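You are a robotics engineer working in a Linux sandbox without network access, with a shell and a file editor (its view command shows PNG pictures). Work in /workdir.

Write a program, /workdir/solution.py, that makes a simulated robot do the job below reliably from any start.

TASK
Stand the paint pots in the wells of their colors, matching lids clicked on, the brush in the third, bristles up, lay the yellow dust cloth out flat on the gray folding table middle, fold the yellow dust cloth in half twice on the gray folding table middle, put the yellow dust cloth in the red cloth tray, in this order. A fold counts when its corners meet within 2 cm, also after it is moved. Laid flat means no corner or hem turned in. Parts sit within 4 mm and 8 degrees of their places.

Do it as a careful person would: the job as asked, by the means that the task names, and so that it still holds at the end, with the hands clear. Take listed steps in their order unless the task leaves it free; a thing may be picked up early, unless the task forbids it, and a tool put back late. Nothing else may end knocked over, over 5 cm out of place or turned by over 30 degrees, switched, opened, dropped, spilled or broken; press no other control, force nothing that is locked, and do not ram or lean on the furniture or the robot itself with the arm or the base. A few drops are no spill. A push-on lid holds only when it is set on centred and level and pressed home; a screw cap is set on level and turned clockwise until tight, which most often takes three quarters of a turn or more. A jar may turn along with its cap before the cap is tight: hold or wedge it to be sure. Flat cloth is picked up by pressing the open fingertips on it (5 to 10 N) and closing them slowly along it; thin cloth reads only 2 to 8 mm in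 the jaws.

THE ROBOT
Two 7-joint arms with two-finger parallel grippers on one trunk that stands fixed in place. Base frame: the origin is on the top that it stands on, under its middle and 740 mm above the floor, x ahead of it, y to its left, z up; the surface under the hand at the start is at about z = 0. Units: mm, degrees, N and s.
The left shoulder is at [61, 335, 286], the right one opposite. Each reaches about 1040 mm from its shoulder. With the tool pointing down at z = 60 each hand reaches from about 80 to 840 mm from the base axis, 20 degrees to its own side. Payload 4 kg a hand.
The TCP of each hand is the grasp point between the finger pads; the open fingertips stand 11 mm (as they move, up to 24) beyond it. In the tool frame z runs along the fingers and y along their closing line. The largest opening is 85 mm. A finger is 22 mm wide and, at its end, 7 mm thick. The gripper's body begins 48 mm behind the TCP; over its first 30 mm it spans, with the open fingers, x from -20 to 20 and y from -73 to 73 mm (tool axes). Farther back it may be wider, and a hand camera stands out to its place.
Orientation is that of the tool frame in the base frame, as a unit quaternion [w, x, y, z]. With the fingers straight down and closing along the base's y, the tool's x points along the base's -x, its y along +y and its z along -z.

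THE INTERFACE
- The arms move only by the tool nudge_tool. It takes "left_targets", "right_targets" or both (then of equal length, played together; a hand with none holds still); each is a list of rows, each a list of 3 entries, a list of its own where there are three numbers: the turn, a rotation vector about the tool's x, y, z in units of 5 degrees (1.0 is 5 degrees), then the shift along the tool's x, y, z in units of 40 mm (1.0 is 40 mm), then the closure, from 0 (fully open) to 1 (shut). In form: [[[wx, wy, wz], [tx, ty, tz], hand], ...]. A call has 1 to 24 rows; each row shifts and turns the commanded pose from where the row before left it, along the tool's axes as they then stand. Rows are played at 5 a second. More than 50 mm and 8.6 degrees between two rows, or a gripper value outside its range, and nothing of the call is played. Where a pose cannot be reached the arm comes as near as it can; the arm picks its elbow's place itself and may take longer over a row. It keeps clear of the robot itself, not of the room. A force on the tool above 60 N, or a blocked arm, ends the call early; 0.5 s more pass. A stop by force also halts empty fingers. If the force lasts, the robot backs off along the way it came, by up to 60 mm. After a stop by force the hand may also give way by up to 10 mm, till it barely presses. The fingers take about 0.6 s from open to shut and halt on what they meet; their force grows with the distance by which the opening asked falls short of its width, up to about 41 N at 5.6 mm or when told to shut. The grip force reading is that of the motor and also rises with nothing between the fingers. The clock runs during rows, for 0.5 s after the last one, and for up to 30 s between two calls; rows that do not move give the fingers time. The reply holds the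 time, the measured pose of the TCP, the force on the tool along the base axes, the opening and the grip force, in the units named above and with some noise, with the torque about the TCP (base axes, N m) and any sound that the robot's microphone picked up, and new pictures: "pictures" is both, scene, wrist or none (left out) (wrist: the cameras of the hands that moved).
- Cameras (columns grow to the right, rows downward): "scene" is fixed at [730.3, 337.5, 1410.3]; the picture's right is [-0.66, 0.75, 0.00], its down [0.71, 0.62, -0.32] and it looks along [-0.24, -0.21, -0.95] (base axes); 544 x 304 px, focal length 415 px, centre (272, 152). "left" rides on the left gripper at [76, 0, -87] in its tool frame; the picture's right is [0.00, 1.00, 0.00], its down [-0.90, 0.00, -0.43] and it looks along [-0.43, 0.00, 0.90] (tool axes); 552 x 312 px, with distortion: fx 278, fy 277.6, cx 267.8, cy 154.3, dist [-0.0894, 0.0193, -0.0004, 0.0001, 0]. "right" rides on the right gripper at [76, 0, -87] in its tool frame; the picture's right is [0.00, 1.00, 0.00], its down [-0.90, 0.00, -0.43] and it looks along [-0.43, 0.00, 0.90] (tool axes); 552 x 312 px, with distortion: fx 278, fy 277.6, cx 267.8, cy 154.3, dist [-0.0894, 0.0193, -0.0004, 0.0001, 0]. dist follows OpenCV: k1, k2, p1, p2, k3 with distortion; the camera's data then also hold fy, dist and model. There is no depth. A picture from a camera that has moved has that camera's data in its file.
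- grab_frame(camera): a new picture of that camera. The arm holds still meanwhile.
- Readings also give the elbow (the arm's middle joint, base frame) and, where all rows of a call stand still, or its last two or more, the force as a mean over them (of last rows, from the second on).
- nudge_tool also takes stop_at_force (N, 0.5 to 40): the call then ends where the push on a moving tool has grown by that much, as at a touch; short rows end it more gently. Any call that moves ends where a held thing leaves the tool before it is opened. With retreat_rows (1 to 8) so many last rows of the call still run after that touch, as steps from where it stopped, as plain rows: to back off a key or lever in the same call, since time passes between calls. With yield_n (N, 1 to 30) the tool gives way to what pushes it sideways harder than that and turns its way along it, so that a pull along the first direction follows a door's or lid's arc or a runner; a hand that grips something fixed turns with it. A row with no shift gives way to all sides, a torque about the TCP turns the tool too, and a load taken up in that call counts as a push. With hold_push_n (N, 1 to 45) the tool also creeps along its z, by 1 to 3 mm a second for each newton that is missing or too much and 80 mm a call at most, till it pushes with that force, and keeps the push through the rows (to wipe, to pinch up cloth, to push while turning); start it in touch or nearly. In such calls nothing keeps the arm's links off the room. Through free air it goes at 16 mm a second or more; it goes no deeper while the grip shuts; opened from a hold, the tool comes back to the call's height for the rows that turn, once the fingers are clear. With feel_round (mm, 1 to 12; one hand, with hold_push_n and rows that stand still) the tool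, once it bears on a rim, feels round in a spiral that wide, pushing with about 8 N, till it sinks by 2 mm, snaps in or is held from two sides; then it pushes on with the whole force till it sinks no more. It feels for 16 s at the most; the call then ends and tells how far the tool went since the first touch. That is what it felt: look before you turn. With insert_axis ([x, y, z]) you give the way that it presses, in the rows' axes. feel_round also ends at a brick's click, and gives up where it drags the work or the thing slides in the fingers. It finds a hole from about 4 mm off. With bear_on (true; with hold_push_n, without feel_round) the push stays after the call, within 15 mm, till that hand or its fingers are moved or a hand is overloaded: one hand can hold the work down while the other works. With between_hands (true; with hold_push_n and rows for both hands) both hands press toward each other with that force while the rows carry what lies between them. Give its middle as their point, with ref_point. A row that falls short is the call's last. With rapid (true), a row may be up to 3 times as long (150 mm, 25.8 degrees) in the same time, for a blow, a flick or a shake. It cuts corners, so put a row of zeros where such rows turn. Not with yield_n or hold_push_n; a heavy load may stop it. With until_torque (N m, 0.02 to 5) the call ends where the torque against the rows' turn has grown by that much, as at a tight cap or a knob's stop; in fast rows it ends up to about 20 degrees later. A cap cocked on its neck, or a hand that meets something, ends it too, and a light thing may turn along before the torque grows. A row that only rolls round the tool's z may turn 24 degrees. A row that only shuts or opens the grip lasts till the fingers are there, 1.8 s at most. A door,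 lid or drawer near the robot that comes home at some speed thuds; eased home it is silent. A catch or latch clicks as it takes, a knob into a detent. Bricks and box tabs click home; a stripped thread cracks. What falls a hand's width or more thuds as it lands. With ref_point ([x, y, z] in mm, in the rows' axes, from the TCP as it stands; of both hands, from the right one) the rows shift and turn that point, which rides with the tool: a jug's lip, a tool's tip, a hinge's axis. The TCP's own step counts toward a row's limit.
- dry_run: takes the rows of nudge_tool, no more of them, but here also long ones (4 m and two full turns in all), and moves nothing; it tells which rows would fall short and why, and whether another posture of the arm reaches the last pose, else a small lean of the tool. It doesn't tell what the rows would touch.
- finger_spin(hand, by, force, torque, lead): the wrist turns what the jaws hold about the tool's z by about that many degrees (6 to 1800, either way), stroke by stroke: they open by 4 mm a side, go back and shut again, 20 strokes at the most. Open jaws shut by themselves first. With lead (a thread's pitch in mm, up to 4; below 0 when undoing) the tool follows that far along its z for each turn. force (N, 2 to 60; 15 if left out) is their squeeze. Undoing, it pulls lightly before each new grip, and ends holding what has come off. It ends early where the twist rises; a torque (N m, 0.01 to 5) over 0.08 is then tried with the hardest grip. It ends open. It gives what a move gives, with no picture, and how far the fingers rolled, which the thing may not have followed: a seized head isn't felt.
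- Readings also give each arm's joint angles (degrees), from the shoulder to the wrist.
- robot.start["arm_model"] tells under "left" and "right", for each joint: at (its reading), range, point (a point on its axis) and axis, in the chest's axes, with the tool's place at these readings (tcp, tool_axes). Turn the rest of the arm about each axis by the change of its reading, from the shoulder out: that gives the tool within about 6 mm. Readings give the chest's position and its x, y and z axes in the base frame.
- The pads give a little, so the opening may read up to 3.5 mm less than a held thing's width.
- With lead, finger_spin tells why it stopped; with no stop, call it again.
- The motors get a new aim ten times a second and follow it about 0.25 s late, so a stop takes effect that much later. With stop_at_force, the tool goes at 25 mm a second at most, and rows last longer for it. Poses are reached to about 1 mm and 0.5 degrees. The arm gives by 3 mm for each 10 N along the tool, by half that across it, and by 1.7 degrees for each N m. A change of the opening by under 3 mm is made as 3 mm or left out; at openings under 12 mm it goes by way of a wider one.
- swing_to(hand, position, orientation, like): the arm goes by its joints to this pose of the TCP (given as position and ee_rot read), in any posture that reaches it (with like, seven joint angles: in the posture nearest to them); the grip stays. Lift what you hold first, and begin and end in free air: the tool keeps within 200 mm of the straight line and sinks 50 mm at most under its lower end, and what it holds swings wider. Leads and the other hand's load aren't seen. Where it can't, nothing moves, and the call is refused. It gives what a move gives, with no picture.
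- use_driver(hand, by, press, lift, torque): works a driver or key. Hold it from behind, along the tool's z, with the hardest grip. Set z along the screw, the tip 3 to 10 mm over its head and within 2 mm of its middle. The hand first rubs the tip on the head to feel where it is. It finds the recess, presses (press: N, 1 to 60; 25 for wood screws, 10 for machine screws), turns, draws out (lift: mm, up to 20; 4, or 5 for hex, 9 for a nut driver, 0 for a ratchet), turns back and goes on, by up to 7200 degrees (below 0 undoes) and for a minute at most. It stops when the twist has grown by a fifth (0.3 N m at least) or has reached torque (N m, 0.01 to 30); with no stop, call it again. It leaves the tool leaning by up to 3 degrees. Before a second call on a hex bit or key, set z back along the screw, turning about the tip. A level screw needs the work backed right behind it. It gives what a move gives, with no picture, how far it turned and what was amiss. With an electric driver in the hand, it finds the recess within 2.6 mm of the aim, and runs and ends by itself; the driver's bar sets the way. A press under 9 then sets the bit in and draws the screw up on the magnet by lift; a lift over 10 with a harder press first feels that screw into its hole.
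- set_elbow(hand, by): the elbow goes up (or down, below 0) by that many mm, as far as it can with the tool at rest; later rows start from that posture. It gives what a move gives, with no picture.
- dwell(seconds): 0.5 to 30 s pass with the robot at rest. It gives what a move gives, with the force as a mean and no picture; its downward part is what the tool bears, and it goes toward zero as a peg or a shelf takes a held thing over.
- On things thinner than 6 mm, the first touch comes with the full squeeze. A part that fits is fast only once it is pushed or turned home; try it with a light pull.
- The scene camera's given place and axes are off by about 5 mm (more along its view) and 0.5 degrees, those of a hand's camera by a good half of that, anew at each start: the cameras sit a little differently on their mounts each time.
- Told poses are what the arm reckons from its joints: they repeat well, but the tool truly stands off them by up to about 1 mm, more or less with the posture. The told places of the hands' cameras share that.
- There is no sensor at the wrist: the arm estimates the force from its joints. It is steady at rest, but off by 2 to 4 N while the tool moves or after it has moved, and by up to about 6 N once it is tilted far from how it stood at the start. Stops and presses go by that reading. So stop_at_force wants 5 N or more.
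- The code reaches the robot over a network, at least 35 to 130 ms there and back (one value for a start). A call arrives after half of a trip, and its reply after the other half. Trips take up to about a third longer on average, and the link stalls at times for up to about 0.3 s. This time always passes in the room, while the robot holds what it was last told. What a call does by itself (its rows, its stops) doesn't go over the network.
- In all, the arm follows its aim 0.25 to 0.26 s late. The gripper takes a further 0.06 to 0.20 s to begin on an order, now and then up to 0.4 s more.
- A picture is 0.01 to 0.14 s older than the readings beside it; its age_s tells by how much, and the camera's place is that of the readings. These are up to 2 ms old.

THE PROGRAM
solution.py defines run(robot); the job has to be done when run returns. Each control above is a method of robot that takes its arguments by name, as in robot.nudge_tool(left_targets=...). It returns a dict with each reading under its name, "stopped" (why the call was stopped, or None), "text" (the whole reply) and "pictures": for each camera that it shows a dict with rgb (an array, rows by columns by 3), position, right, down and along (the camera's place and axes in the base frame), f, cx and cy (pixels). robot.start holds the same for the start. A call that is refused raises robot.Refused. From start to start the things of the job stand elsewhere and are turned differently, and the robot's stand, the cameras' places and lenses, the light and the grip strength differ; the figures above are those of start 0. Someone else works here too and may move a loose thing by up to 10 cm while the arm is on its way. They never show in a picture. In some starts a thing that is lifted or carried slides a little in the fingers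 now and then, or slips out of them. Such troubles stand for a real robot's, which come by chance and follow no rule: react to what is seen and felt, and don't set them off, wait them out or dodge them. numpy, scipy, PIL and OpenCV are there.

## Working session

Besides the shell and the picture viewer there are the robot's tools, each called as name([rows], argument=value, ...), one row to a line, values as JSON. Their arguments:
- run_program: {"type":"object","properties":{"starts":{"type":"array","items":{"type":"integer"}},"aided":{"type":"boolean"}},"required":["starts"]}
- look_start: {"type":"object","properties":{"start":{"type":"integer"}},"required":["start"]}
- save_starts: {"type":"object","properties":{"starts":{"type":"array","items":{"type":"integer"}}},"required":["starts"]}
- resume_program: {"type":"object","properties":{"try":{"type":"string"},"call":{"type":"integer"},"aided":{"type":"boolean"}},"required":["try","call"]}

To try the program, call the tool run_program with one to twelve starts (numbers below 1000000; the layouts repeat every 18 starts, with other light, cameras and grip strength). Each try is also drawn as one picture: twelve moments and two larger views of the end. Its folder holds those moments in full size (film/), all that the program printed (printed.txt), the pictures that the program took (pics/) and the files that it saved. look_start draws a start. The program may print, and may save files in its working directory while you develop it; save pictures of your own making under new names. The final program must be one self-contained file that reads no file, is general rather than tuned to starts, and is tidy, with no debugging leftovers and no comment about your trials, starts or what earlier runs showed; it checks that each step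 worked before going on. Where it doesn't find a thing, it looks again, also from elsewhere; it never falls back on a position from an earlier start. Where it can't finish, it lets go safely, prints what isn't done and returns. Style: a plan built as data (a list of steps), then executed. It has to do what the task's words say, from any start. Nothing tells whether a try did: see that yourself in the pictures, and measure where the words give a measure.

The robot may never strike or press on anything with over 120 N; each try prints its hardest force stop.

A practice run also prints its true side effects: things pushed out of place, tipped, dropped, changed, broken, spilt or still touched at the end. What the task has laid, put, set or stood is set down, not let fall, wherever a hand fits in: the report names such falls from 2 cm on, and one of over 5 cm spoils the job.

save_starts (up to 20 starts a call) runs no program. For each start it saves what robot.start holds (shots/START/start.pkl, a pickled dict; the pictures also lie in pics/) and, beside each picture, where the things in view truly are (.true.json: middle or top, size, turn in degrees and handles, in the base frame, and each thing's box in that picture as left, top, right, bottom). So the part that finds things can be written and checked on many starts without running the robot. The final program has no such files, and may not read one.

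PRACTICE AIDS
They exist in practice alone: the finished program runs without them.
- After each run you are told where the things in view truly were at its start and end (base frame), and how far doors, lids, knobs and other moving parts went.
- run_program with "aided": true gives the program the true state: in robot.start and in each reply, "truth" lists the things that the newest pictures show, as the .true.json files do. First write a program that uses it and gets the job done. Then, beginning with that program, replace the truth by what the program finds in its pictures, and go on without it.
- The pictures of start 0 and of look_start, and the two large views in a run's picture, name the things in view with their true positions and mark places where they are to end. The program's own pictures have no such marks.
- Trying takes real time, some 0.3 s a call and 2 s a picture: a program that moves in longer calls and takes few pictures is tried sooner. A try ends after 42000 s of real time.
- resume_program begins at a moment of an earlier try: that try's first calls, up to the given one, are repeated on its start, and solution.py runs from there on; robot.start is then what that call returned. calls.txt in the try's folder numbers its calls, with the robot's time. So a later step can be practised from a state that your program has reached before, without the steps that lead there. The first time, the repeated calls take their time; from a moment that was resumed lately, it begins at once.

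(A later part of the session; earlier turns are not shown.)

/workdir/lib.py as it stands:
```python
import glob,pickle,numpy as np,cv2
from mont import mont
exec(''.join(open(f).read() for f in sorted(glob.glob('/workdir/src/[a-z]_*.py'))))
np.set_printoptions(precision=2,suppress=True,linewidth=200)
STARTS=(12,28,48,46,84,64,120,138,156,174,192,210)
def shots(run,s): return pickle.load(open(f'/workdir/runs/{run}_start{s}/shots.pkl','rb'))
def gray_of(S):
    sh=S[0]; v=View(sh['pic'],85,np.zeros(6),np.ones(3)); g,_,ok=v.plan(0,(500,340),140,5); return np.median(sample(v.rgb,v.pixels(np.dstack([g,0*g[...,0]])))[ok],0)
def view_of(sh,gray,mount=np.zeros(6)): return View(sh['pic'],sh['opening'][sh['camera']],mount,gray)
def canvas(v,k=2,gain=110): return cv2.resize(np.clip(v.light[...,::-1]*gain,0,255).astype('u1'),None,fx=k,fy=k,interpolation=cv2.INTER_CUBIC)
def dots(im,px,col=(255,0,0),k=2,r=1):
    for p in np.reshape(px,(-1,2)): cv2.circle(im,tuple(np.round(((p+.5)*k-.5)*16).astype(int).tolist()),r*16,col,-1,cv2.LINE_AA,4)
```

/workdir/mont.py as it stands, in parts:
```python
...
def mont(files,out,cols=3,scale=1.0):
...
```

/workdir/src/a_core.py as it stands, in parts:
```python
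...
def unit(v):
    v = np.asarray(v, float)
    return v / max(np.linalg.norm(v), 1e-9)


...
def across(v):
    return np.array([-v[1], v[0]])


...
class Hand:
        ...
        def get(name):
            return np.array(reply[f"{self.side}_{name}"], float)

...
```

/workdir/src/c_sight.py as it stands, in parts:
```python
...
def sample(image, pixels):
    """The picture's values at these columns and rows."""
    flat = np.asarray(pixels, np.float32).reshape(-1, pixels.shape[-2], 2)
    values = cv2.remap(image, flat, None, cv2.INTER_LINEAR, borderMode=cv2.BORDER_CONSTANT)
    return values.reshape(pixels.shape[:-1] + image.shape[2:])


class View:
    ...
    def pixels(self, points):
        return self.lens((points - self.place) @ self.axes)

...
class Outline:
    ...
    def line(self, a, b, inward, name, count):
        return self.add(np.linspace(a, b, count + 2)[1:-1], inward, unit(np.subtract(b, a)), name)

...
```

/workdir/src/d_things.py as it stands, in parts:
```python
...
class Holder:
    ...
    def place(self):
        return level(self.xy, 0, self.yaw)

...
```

```bash
cd /workdir; cat src/x5.py; cat raw.py show.py close.py fake.py t_fake.py mont.py
```

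```text
def tray_blocks(t):
    P = rectangle(t['centre'][:2], t['yaw'], 220, 190)
    return [block(P[i], P[i - 1], 3, 30) for i in range(4)]

def fold_hold(Q, i, opening, inset, height=2, upright=12, **kw):
    """crease through the middles of sides i and i+2 of the quad"""
    Q = np.roll(Q, -i, 0); a, b = (Q[0] + Q[1]) / 2, (Q[2] + Q[3]) / 2; u = unit(b - a)
    length = (apart(Q[0], Q[1]) + apart(Q[2], Q[3])) / 2
    return Hold([Grip(a + u * inset, bearing(u) + 90, opening, height=height, upright=upright), Grip(b - u * inset, bearing(u) + 90, opening, height=height, upright=upright)],
                apart(a, b) - 2 * inset - 2, length / 2 - opening / 2, inset, **kw)
def longside(Q): return int(apart(Q[1], Q[2]) > apart(Q[0], Q[1]))
def corner_hold(C, i, j, side, other, opening, **kw):
    c = C.mean(0); grips = [Grip(C[k] + unit(unit(C[k-1] - C[k]) + unit(C[(k+1) % 4] - C[k])) * opening / 2, bearing(unit(C[k-1] - C[k]) + unit(C[(k+1) % 4] - C[k])), opening, 20) for k in (i, j)]
    lead = opening / 2 * 0.707
    return Hold(grips, side - 2 * lead - 2, other - lead - opening / 4, lead, bearing(c - (C[i] + C[j]) / 2), **kw)
def edge_grips(Q, d, inset, height, roll=25):
    """Q[0], Q[1]: the ends of the edge"""
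    u = unit(Q[1] - Q[0]); e = across(u); e *= np.sign((Q.mean(0) - Q[0]) @ e); op = d + 10
    return [Grip(p + e * (d - op / 2), bearing(e), op, 0, height, roll=roll, upright=6) for p in (Q[0] + u * inset, Q[1] - u * inset)]
def crease_hold(Q, d, **kw):
    g = edge_grips(Q, d, 18, 5)
    return Hold(g, apart(g[0].xy, g[1].xy) - 1, 135 - d, d, g[0].heading, width=165, **kw)
def turn_over(H, Q, d, lean, over):
    """Q[0], Q[1] go onto Q[3], Q[2]"""
    grips = edge_grips(Q, d, 14, 2.5); e = heading(grips[0].heading); u = unit(Q[1] - Q[0]); best = (1000,)
    for cost, taken in H.pinches(grips):
        fl, sp = {}, {}
        for h, (g, w) in taken.items():
            i = int(g is grips[1]); goal = Q[3 - i] + u * 14 * (1 - 2 * i) - e * (d - over)
            fl[h] = np.array([pose(g.held + (goal - g.held) * f, z, w[-1, 3], opening=0) for f, z in ((.12, 36), (.32, 68), (.55, 80), (.78, 58), (.94, 30), (1, 20), (1.16, 36))])
        leans = easy_leans({h: k[:, :3] for h, k in fl.items()}, np.outer([.15, -.1, -.45, -.8, -1, -1, -1], e * lean))
        for h, (g, w) in taken.items():
            fl[h][:, 4:6] = leans[h]; fl[h] = np.vstack([w[-1:], by_tips(fl[h])])
        best = min(best, (cost + H.body.rate({h: k[None] for h, k in fl.items()})[0], taken, fl, e), key=lambda o: o[0])
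    if 4 < best[0] < 1000:
        c, fl = H.body.polish(best[2], np.array([0, .02, .02, .02, .02, .05, .2, .1])); best = (c + 1, best[1], fl, e)
    return best

def run(robot):
    b = Body(robot); L, R = b.hands
    T = {t['name']: t for t in robot.start['truth']}
    C = np.array(T['yellow dust cloth']['own_corners'])[:, :2]
    mid = np.array(T['pot holder']['centre'][:2]) - (400, 34); tray = T['red cloth tray']; tc = np.array(tray['centre'][:2])
    b.blocks = lambda: tray_blocks(tray) + [block(mid + (400, 30), mid + (460, 30), 27, 67), block(mid + (340, 30), mid + (340, 30), 12, 95), block(mid + (345, 34), mid + (455, 34), 45, 22)]
    H = ClothHandler(b, mid)
    V = [12, 28, 48, 46, 84, 64, 120, 138, 156, 174, 192, 210].index(START)
    d2, rel, d4 = (24, 30, 44)[V % 3], V % 4, (30, 40)[V // 6]
    carry = (V // 3) % 2; log('VARIANT', d2, rel, d4, carry)
    def see(hand, tag):
        for cam in (hand.side, 'scene', b.other(hand).side):
            c = truth(b, cam, tag).get('yellow dust cloth')
            if c: return np.array(c['own_corners'])[:, :2], np.array(c['corners'])[:, :2]
    def look(tag, at, hand=L):
        yaw = 50 if hand is L else -20
        b.travel({hand: view_pose(at + heading(yaw) * -30, 330, yaw), b.other(hand): b.rest_pose(b.other(hand))})
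        return see(hand, tag)
    def take(taken, flights, tag, watch):
        H.pinch(taken, flights, lambda s: [truth(b, h.side, tag + s) for h in taken if watch]); log('GRIP', tag, [h.opening for h in taken])
    def do(holds, tag, watch=False, opening=44, **kw):
        plans = [(p, h) for h in holds for p in [H.plan(h, **kw)] if p]
        if not plans: log('NO PLAN', tag); return None
        (cost, taken, flights, shape), hold = min(plans, key=lambda p: p[0][0])
        log('PLAN', tag, round(cost, 1), 'cpu', 0, shape.round().tolist(), 'out', H.outside(shape).round(2), {h.side: w[-1].round().tolist() for h, (g, w) in taken.items()})
        take(taken, flights, tag, watch)
        H.fly(flights)
        if watch: [truth(b, h.side, tag + 'h') for h in taken]
        H.let_go(list(taken), opening)
        return shape
    def result(tag, C, f):
        D = C - C.mean(0)
        log('RES', tag, 'spread', round(max(apart(p, q) for p in C for q in C)), 'along', (D @ f).round(), 'side', (D @ across(f)).round())
    def first(Q, m):
        return np.roll(Q, -int(np.argmin([apart((Q[i] + Q[(i + 1) % 4]) / 2, m) for i in range(4)])), 0)
    def to_tray(P):
        hold = crease_hold(P, d4, release=(20, -30)); rows, shapes = [], []
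        for k in range(4):
            course = tray['yaw'] + 90 * k; centre = tc + heading(course) * (8, -2)[k % 2]
            rows.append((k % 2 * 0.5, *(centre + heading(course) * (67.5 - d4)), course)); shapes.append(rectangle(centre, course, 135, 165))
        D = hold.drop
        return hold, dict(landings=(np.array(rows), np.array(shapes)), profile=np.array([(0, D + 45), (40, D + 2), (D / 2 + 50, D / 2 + 4), (D + 16, 34), (D + 38, 4)]))
    lean = (40, 25, 40, 10)[rel]
    def second(S):
        options = []
        for Q in (np.roll(S, -i, 0) for i in range(4)):
            if apart(Q[0], Q[1]) < 220:
                o = turn_over(H, Q, d2, lean, 0); P = np.array([(Q[0] + Q[3]) / 2, (Q[1] + Q[2]) / 2, Q[2], Q[3]])
                if o[0] < 50: options.append((o[0] + (o[3][1] > 0) * 2, *o[1:], P))
        return min(options, key=lambda o: o[0]) if options else (100,)
    f1 = lambda Q: fold_hold(Q, longside(Q), 40, 12, release=(18, -35), bias=2, after=lambda Q: second(Q)[0])
    b.travel({L: b.rest_pose(L), R: b.rest_pose(R)})
    def only(hold, centres, courses):
        length, width = hold.drop + hold.lead, hold.span + 2 * hold.lead
        return (np.array([(0, *(np.array(c) + heading(a) * (length / 2 - hold.lead)), a) for c in centres for a in courses]), np.array([rectangle(c, a, length, width) for c in centres for a in courses]))
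    hold = corner_hold(C, 3, 2, 270, 330, 40, release=(18, 0), after=lambda Q: H.ease(f1(Q).grips))
    rows, shapes = H.landings(hold); k = abs(wrap(rows[:, 3], 180)) < 50
    shape = do([hold], 'drape1', landings=(rows[k], shapes[k]))
    C, Q = see(L, 'flat1')
    u = unit(C[3] + C[2] - C[0] - C[1]); F = np.array([C[0], C[1], C[1] + u * 329, C[0] + u * 329])
    if min(apart(C[0], C[3]), apart(C[1], C[2])) < 300: F = np.array([C[3] - u * 325, C[2] - u * 325, C[2] + u * 4, C[3] + u * 4])
    shape = do([f1(F)], 'fold1', landings=only(f1(F), [(290, 30), (290, 70)], [0]))
    if shape is None: return
    C, Q = see(L, 'fold1'); log('RES fold1', (C[3] - C[0]).round(), (C[2] - C[1]).round())
    K = [(C[0] + C[3]) / 2, (C[1] + C[2]) / 2]; w = unit(across(K[1] - K[0])); w *= np.sign((Q.mean(0) - K[0]) @ w)
    depth = min(166, ((Q - K[0]) @ w).max())
    o = second(np.array([K[0], K[0] + w * depth, K[1] + w * depth, K[1]]))
    if o[0] >= 100: log('NO PLAN fold2'); return
    c, taken, fl, e, P = o; hands = list(taken)
    log('PLAN', 'fold2', round(c, 1), 'cpu', 0, P.round().tolist(), 'e', e, {h.side: k[-2].round().tolist() for h, k in fl.items()})
    take(taken, fl, 'fold2', True)
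    b.play(Path(*hands).through([fl[h][1:5] for h in hands], 110).through([fl[h][5:7] for h in hands], 70).wait(1)); [truth(b, h.side, 'fold2h') for h in hands]
    op = (44, 44, 16, 36)[rel]
    b.play(Path(*hands).to(*[moved(h.aim, dz=max(0, (op / 2 + 7) * math.sin(math.radians(abs(h.aim[4:6] @ e))) - 11), opening=op) for h in hands], rows=3).wait(2)); [truth(b, h.side, 'fold2o') for h in hands]
    p = Path(*hands)
    if rel in (1, 3):
        p.to(*[tip_pose(tip_of(h.aim)[:2] + e * 8, 17 if rel == 1 else 13, h.aim[3], h.aim[4:6] - e * (h.aim[4:6] @ e), op) for h in hands], speed=70)
        p.to(*[moved(q, e * (d2 + 12)) for q in p.ends()], speed=70)
    else:
        p.to(*[moved(h.aim, e * (d2 + 5), 12) for h in hands], speed=70)
    b.play(p.up(40, speed=110).up(70))
    C, Q = look('fold2', P.mean(0)); result('fold2', C, e)
    P = first(Q, (P[0] + P[1]) / 2)
    if carry == 0:
        hold, kw = to_tray(P); shape = do([hold], 'tray', True, 30, **kw)
        if shape is None: shape = do([hold], 'tray', True, 30)
    else:
        i = int(apart(P[1], C.mean(0)) > apart(P[0], C.mean(0))); P = P if i == 0 else P[[1, 0, 3, 2]]
        inward = bearing(unit(P[1] - P[0]) + unit(P[3] - P[0])); dd = d4 + 8; op = dd + 8
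        grip = Grip(P[0] + heading(inward) * (dd - op / 2), inward, op, 0, 5, roll=25, upright=6); chir = np.sign(across(P[1] - P[0]) @ (P[3] - P[0]))
        hold = Hold([grip], 0, 208 - dd, 0, inward, release=(20, -25)); rows = []
        for k in range(4):
            a = tray['yaw'] + 90 * k; K = tc - heading(a) * 82 - heading(a + 90 * chir) * 68; inw = a + 45 * chir
            rows.append((k % 2 * 1.0, *(K + heading(inw) * dd), inw + 180))
        shape = do([hold], 'tray', True, 30, landings=(np.array(rows), np.array([rectangle(tc + 50 * k, r[3], 100, 100) for k, r in enumerate(rows)])), profile=glide(hold.drop) + (0, 4))
    if shape is None: return
    C, Q = look('tray', tc if carry or shape.mean(0)[0] > 450 else shape.mean(0), R); result('tray', C, unit(shape[3] - shape[0]))
import sys,pickle,numpy as np,cv2
from mont import mont
run,tags,cols,scale,starts=sys.argv[1],sys.argv[2].split(','),int(sys.argv[3]),float(sys.argv[4]),sys.argv[5:]
ims=[]
import glob
if not starts: starts=sorted([d.split('start')[1] for d in glob.glob(f'runs/{run}_start*')],key=lambda s:int(s.split('_')[0]))
for s in starts:
    S=pickle.load(open(f'runs/{run}_start{s}/shots.pkl','rb'))
    for t in tags:
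        t,_,k=t.partition(':'); L=[sh for sh in S if sh['tag']==t]
        if len(L)<=int(k or 0): ims.append(np.zeros((9,9,3),'u1')); continue
        sh=L[int(k or 0)]; im=sh['pic']['rgb'][...,::-1]
        im=cv2.resize(np.clip(im*1.3,0,255).astype('u1'),None,fx=scale,fy=scale,interpolation=cv2.INTER_CUBIC if scale>1 else cv2.INTER_AREA)
        cv2.putText(im,f"{s} {t} {sh['camera'][0]} {sh['opening'].get(sh['camera'],0)}",(3,12),0,.45,(255,0,0),1); ims.append(im)
mont(ims,'v/a.png',cols)
import sys,glob,pickle,numpy as np,cv2
from mont import mont
def project(pic,P):
    R=np.array([pic['right'],pic['down'],pic['along']]); c=(np.asarray(P,float)-pic['position'])@R.T
    x=c[...,:2]/c[...,2:]
    if 'dist' in pic:
        k=pic['dist']; r2=(x**2).sum(-1,keepdims=True); x=x*(1+k[0]*r2+k[1]*r2**2)
    return x*[pic['f'],pic.get('fy',pic['f'])]+[pic['cx'],pic['cy']]
def cloth_view(sh,label,half=220,res=1.25,centre=None):
    c=sh['truth'].get('yellow dust cloth')
    if centre is None: centre=c['centre'] if c else (220,60)
    g=np.arange(-half,half,res); X,Y=np.meshgrid(centre[0]-g,centre[1]-g,indexing='ij')
    uv=project(sh['pic'],np.dstack([X,Y,0*X])).astype('f4')
    im=cv2.remap(sh['pic']['rgb'][...,::-1].copy(),uv[...,0],uv[...,1],cv2.INTER_CUBIC)
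    im=np.clip(im*1.4,0,255).astype('u1')
    if c:
        o=sh['pic']['position']
        for k,p in enumerate(c['own_corners']):
            p=np.array(p); p=o+(p-o)*o[2]/(o[2]-p[2])
            q=(int((centre[1]-p[1]+half)/res),int((centre[0]-p[0]+half)/res)); cv2.circle(im,q,2,(255,0,0),-1); cv2.putText(im,str(k),(q[0]+4,q[1]),0,.4,(255,255,255),1)
        label+=f" {c['lies_open']} top{c['top_z']:.0f}"
    cv2.putText(im,label,(3,12),0,.45,(255,255,0),1)
    return im
if __name__=='__main__':
    run,tags,half,res,cols=sys.argv[1],sys.argv[2].split(','),float(sys.argv[3]),float(sys.argv[4]),int(sys.argv[5])
    only=sys.argv[6:] 
    ims=[]
    for d in sorted(glob.glob(f'runs/{run}_start*'),key=lambda s:int(s.split('start')[1].split('_')[0])):
        if only and d.split('start')[1] not in only: continue
        import os
        if not os.path.exists(d+'/shots.pkl'): continue
        for sh in pickle.load(open(d+'/shots.pkl','rb')):
            if sh['tag'] in tags and sh['camera']!='scene': ims.append(cloth_view(sh,d.split('start')[1]+' '+sh['tag'],half,res))
    mont(ims,'v/a.png',cols)
import sys,pickle,numpy as np,cv2
from mont import mont
run,tags,starts=sys.argv[1],sys.argv[2].split(','),sys.argv[3:]
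ims=[]
for s in starts:
    S=pickle.load(open(f'runs/{run}_start{s}/shots.pkl','rb'))
    for t in tags:
        t,_,k=t.partition(':'); L=[sh for sh in S if sh['tag']==t]
        if len(L)<=int(k or 0): ims.append(np.zeros((9,9,3),'u1')); continue
        sh=L[int(k or 0)]; im=sh['pic']['rgb'][110:260,168:368,::-1]
        im=cv2.resize(np.clip(im*1.3,0,255).astype('u1'),None,fx=1.6,fy=1.6,interpolation=cv2.INTER_CUBIC)
        cv2.putText(im,f"{s} {t} {sh['camera'][0]} {sh['opening'].get(sh['camera'],0)}",(3,12),0,.45,(255,0,0),1); ims.append(im)
mont(ims,'v/a.png',6)
"""A kinematic stand-in for the robot, to check plans offline."""
import pickle,numpy as np
from scipy.spatial.transform import Rotation
class Fake:
    class Refused(Exception): pass
    def __init__(s,n,M,truth=None):
        import glob,json
        s.start=pickle.load(open(f'/workdir/shots/{n%18}/start.pkl','rb')); s.M=M
        T={}
        for f in glob.glob(f'/workdir/shots/{n%18}/**/*.true.json',recursive=True):
            d=json.load(open(f)); d=d if isinstance(d,list) else d.get('things',d)
            for t in d: T[t['name']]=t
        s.T=T; s.start['truth']=list(T.values()); s.r=dict(s.start); s.r['text']=''; s.r['stopped']=None; s.r['clock']=0.
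        s.h={k:M['Hand'](k,s.start) for k in('left','right')}
        s.st={k:[h.pose[:3].copy(),M['axes_of'](h.pose),h.joints.copy(),85.] for k,h in s.h.items()}
    def out(s):
        for k,(p,R,q,w) in s.st.items():
            t,A,_,_=s.h[k].model.forward(q[None]); x,y,z,ww=Rotation.from_matrix(A[0]).as_quat()
            s.r.update({k+'_position':t[0],k+'_ee_rot':[ww,x,y,z],k+'_joint angles':np.degrees(q),k+'_gripper_width':max(w,3.)})
        return dict(s.r)
    def nudge_tool(s,left_targets=None,right_targets=None,**o):
        for k,rows in(('left',left_targets),('right',right_targets)):
            if rows is None: continue
            assert 1<=len(rows)<=24
            p,R,q,w=s.st[k]
            for a,t,c in rows:
                assert np.linalg.norm(a)*5<=8.6 and np.linalg.norm(t)*40<=50,(a,t)
                p=p+R@np.array(t)*40; R=R@Rotation.from_rotvec(np.array(a)*5,degrees=True).as_matrix(); w=85*(1-c)
                q=s.h[k].model.follow(q[None],s.M['pose_of'](p,R,0,w)[None],12)[0][0]
            s.st[k]=[p,R,q,w]
        s.r['clock']+=len(left_targets or right_targets)*.2+.6
        return s.out()
    def _up(s,k):
        p,R,q,w=s.st[k]; s.h[k].read(s.out()); s.st[k][2]=s.h[k].model.upright(s.h[k].pose[None])[0]
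    def set_elbow(s,hand,by): s._up(hand); s.r['clock']+=2; return s.out()
    def swing_to(s,hand,position,orientation,like):
        w,x,y,z=orientation; s.st[hand][:3]=np.array(position),Rotation.from_quat([x,y,z,w]).as_matrix(),np.radians(like); s.r['clock']+=6; return s.out()
    def grab_frame(s,camera): return dict(pictures=s.start['pictures'],truth=list(s.T.values()),text='')
import sys,os,numpy as np,time
os.environ['OMP_NUM_THREADS']='1'
from fake import Fake
src=open('solution.py').read(); os.makedirs('/tmp/fk',exist_ok=True); os.chdir('/tmp/fk')
for n in map(int,sys.argv[1:]):
    M={}; exec(src,M); M['START']=n; open('log.txt','w').close()
    r=Fake(n,M); H=M['ClothHandler']; plan=H.plan; last={}
    _log=M['log']
    def log(*a):
        _log(*a)
        if a[0].startswith('PLAN '): a=(*a[0].split(),*a[1:])
        if a[0]=='PLAN' and a[1]!='parts':
            Q=np.array(a[5]); c=r.T['yellow dust cloth']
            if M['longside'](Q)==0: Q=np.roll(Q,1,0)
            c['corners']=c['own_corners']=np.c_[Q,np.ones(4)].tolist()
            P=np.array(a[5])
            if a[1]=='drape1': c['own_corners']=np.c_[P[[3,2,1,0]],np.ones(4)].tolist()
            if a[1]=='fold1': c['own_corners']=np.c_[P[[3,2,2,3]],np.ones(4)].tolist()
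            if a[1]=='fold2':
                i=2+int(P[3,0]<P[2,0]); c['own_corners']=np.c_[P[[i]*4],np.ones(4)].tolist(); c['corners']=np.c_[P,np.ones(4)].tolist()
            if a[1]=='drag':
                i=np.argmax(P[:,1]); c['own_corners']=np.c_[P[[i]*4],np.ones(4)].tolist()
    M['log']=log; M['print']=lambda *a,**k:print(*a,**k) if k else None
    M['run'](r)
    L=open('log.txt').read().split('\n'); print('==',n,round(r.r['clock']),'s swings',sum('SWING' in l for l in L))
    for l in L:
        if 'PLAN' in l or 'HOLD' in l: print(l[:260].replace('.0,',',').replace('.0]',']'))
import sys,glob,numpy as np,cv2
def mont(files,out,cols=3,scale=1.0):
    ims=[]
    for f in files:
        im=cv2.imread(f) if isinstance(f,str) else f
        if isinstance(f,str): cv2.putText(im,f.split('/')[-1][:-4],(3,12),0,0.45,(255,255,0),1)
        ims.append(cv2.resize(im,None,fx=scale,fy=scale,interpolation=cv2.INTER_AREA if scale<1 else cv2.INTER_CUBIC))
    h=max(i.shape[0] for i in ims); w=max(i.shape[1] for i in ims)
    rows=(len(ims)+cols-1)//cols
    M=np.zeros((rows*h,cols*w,3),np.uint8)
    for k,i in enumerate(ims): M[k//cols*h:k//cols*h+i.shape[0],k%cols*w:k%cols*w+i.shape[1]]=i
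    cv2.imwrite(out,M)
if __name__=='__main__':
    mont(sys.argv[4:],sys.argv[1],int(sys.argv[2]),float(sys.argv[3]))
```

```bash
cd /workdir; cat src/dev.py | tail -20; python3 raw.py 013 "hover green paint pot,near green paint pot,held green paint pot,hover cream paint pot,near cream paint pot,held cream paint pot,near green pot lid,held green pot lid,held cream pot lid,hover stubby touch-up brush,near stubby touch-up brush,held stubby touch-up brush" 3 1.0 12
```

```text
def _swung(self, hand, goal):
    t = time.time(); r = _swing(self, hand, goal)
    log(f"[{self.reply['clock']:.1f}] SWING real {time.time()-t:.0f} {r or ''}"); _state(self, hand, goal); _text(self)
    return r
_elbow = Body.right_elbow
def _elbowed(self, hand):
    q = hand.joints.copy(); t = self.reply['clock']; _elbow(self, hand)
    if t != self.reply['clock']: log(f"[{self.reply['clock']:.1f}] ELBOW from", np.degrees(q).round()); _state(self, hand, hand.aim); _text(self)
Body.play, Body.swing, Body.right_elbow = _logged, _swung, _elbowed
SHOTS = []
def truth(body, camera='scene', tag=''):
    r = body.robot.grab_frame(camera=camera)
    T = {t['name']: t for t in r.get('truth', [])}
    SHOTS.append(dict(tag=tag, camera=camera, pic=r['pictures'][camera], truth=T, opening={h.side: h.opening for h in body.hands}))
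    pickle.dump(SHOTS, open('shots.pkl', 'wb'))
    c = T.get('yellow dust cloth')
    if c: log('CLOTH', tag, np.array(c['own_corners']).astype(int).tolist(), 'open', c['lies_open'], 'top', c['top_z'])
    return T
def corners(body, camera='scene', tag=''):
    return np.array(truth(body, camera, tag)['yellow dust cloth']['own_corners'])
```

View /workdir/v/a.png

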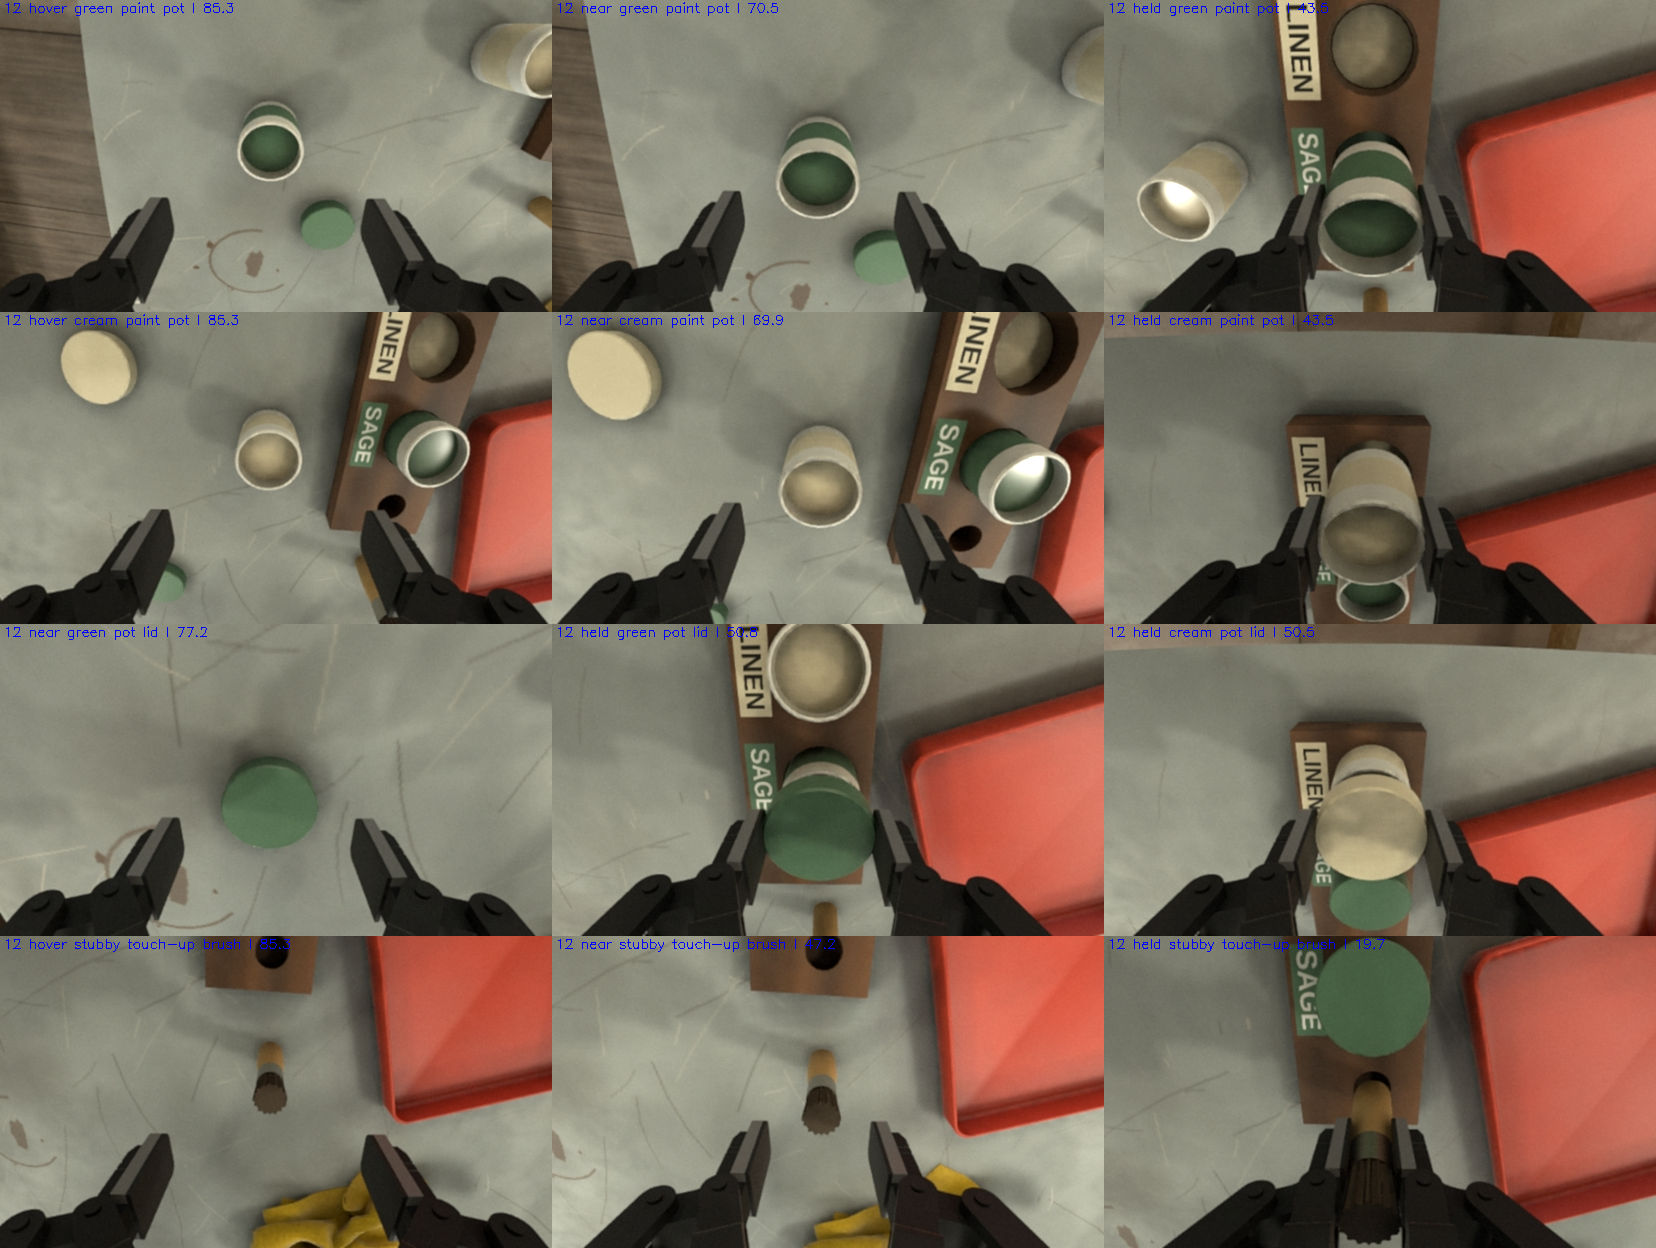

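```bash
cd /workdir; cat > /tmp/prof.py <<'E'
from lib import *
M=pickle.load(open('mounts013.pkl','rb'))
ims=[]
for n,r in (('green paint pot',22),('cream paint pot',22),('green pot lid',25.5),('cream pot lid',25.5),('stubby touch-up brush',10)):
    acc=[]; acc2=[]
    for s in STARTS:
        S=shots('013',s); g=gray_of(S)
        for sh in S:
            if sh['tag'] in('near '+n,'around '+n) and n in sh['truth']:
                v=view_of(sh,g,M[s]); c=np.array(sh['truth'][n]['centre'][:2])
                d=unit(v.place[:2]-c)
                if sh['tag'][0]=='a' and abs(sh['pose'][4:6]).max()<1:
                    # vertical plane through the axis facing the camera
                    z=np.arange(100,-15,-.25); u=np.arange(-40,40,.25)
                    U,Z=np.meshgrid(u,z)
                    rr=np.sqrt(np.maximum(r*r-U*U,0))
                    P=np.dstack([c[0]+across(d)[0]*U+d[0]*rr,c[1]+across(d)[1]*U+d[1]*rr,Z])
                    acc.append(sample(v.light,v.pixels(P)))
                    top=sh['truth'][n]['centre'][2]*2
                    U,W=np.meshgrid(u,np.arange(-57.5,57.5,.25))
                    P=np.dstack([c[0]+across(d)[0]*U+d[0]*W,c[1]+across(d)[1]*U+d[1]*W,top+0*U])
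                    acc2.append(sample(v.light,v.pixels(P)))
    print(n,len(acc),sh['truth'].get(n),top)
    for a,off in((acc,100),(acc2,57.5)):
        im=np.clip(np.mean(a,0)[...,::-1]*130,0,255).astype('u1').copy()
        for zz in range(-50,100,10):
            y=int((off-zz)*4); cv2.line(im,(0,y),(14,y),(255,0,0),1); cv2.putText(im,str(zz),(16,y+4),0,.35,(255,0,0))
        for uu in range(-30,31,10): cv2.line(im,(160+uu*4,0),(160+uu*4,10),(255,0,0))
        ims.append(im)
mont(ims[::2]+ims[1::2],'v/a.png',5)
E
cp /tmp/prof.py /tmp/p_.py; PYTHONPATH=. python3 /tmp/prof.py
```

```text
Traceback (most recent call last):
  File "/tmp/prof.py", line 1, in <module>
    from lib import *
  File "/workdir/lib.py", line 1, in <module>
    import glob,pickle,numpy as np,cv2
ModuleNotFoundError: No module named 'cv2'
```

View /workdir/v/a.png

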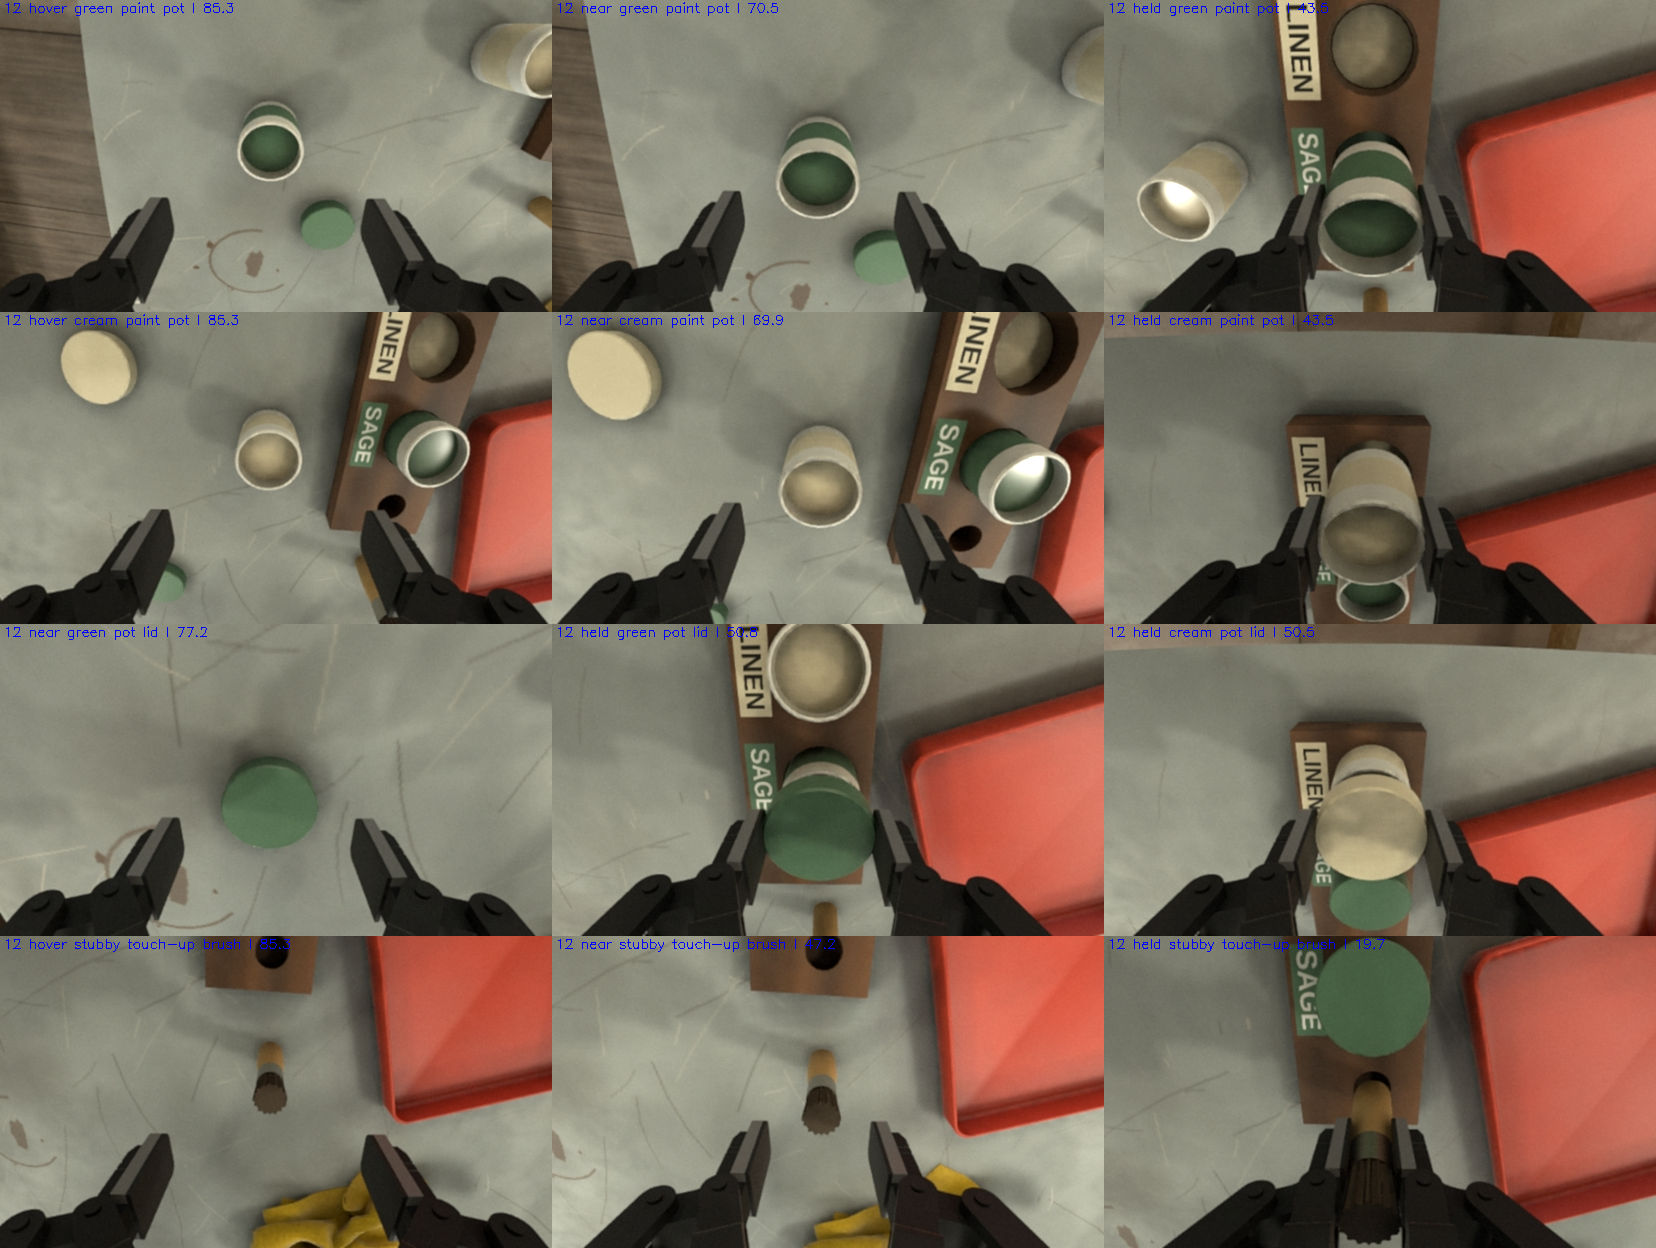

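```bash
cd /workdir; python3 - < /tmp/prof.py
```

```text
green paint pot 12 {'name': 'green paint pot', 'centre': [645.0, 125.0, 30.0], 'size': [44.0, 44.0, 50.0], 'yaw': 104.0, 'tilt': 0, 'foot_top_z': [5.0, 55.0]} 50.0
cream paint pot 12 {'name': 'cream paint pot', 'centre': [712.0, 124.0, 30.0], 'size': [44.0, 44.0, 50.0], 'yaw': -37.0, 'tilt': 0, 'foot_top_z': [5.0, 55.0]} 50.0
green pot lid 12 {'name': 'green pot lid', 'centre': [645.0, 125.0, 54.0], 'size': [51.0, 51.0, 13.0], 'yaw': 146.0, 'tilt': 0, 'foot_top_z': [47.0, 60.0]} 14.0
cream pot lid 11 {'name': 'cream pot lid', 'centre': [712.0, 124.0, 54.0], 'size': [51.0, 51.0, 13.0], 'yaw': 8.0, 'tilt': 0, 'foot_top_z': [47.0, 60.0]} 14.0
stubby touch-up brush 11 {'name': 'stubby touch-up brush', 'centre': [585.0, 125.0, 51.0], 'size': [22.0, 22.0, 92.0], 'yaw': -147.0, 'tilt': 0, 'foot_top_z': [5.0, 97.0]} 92.0
```

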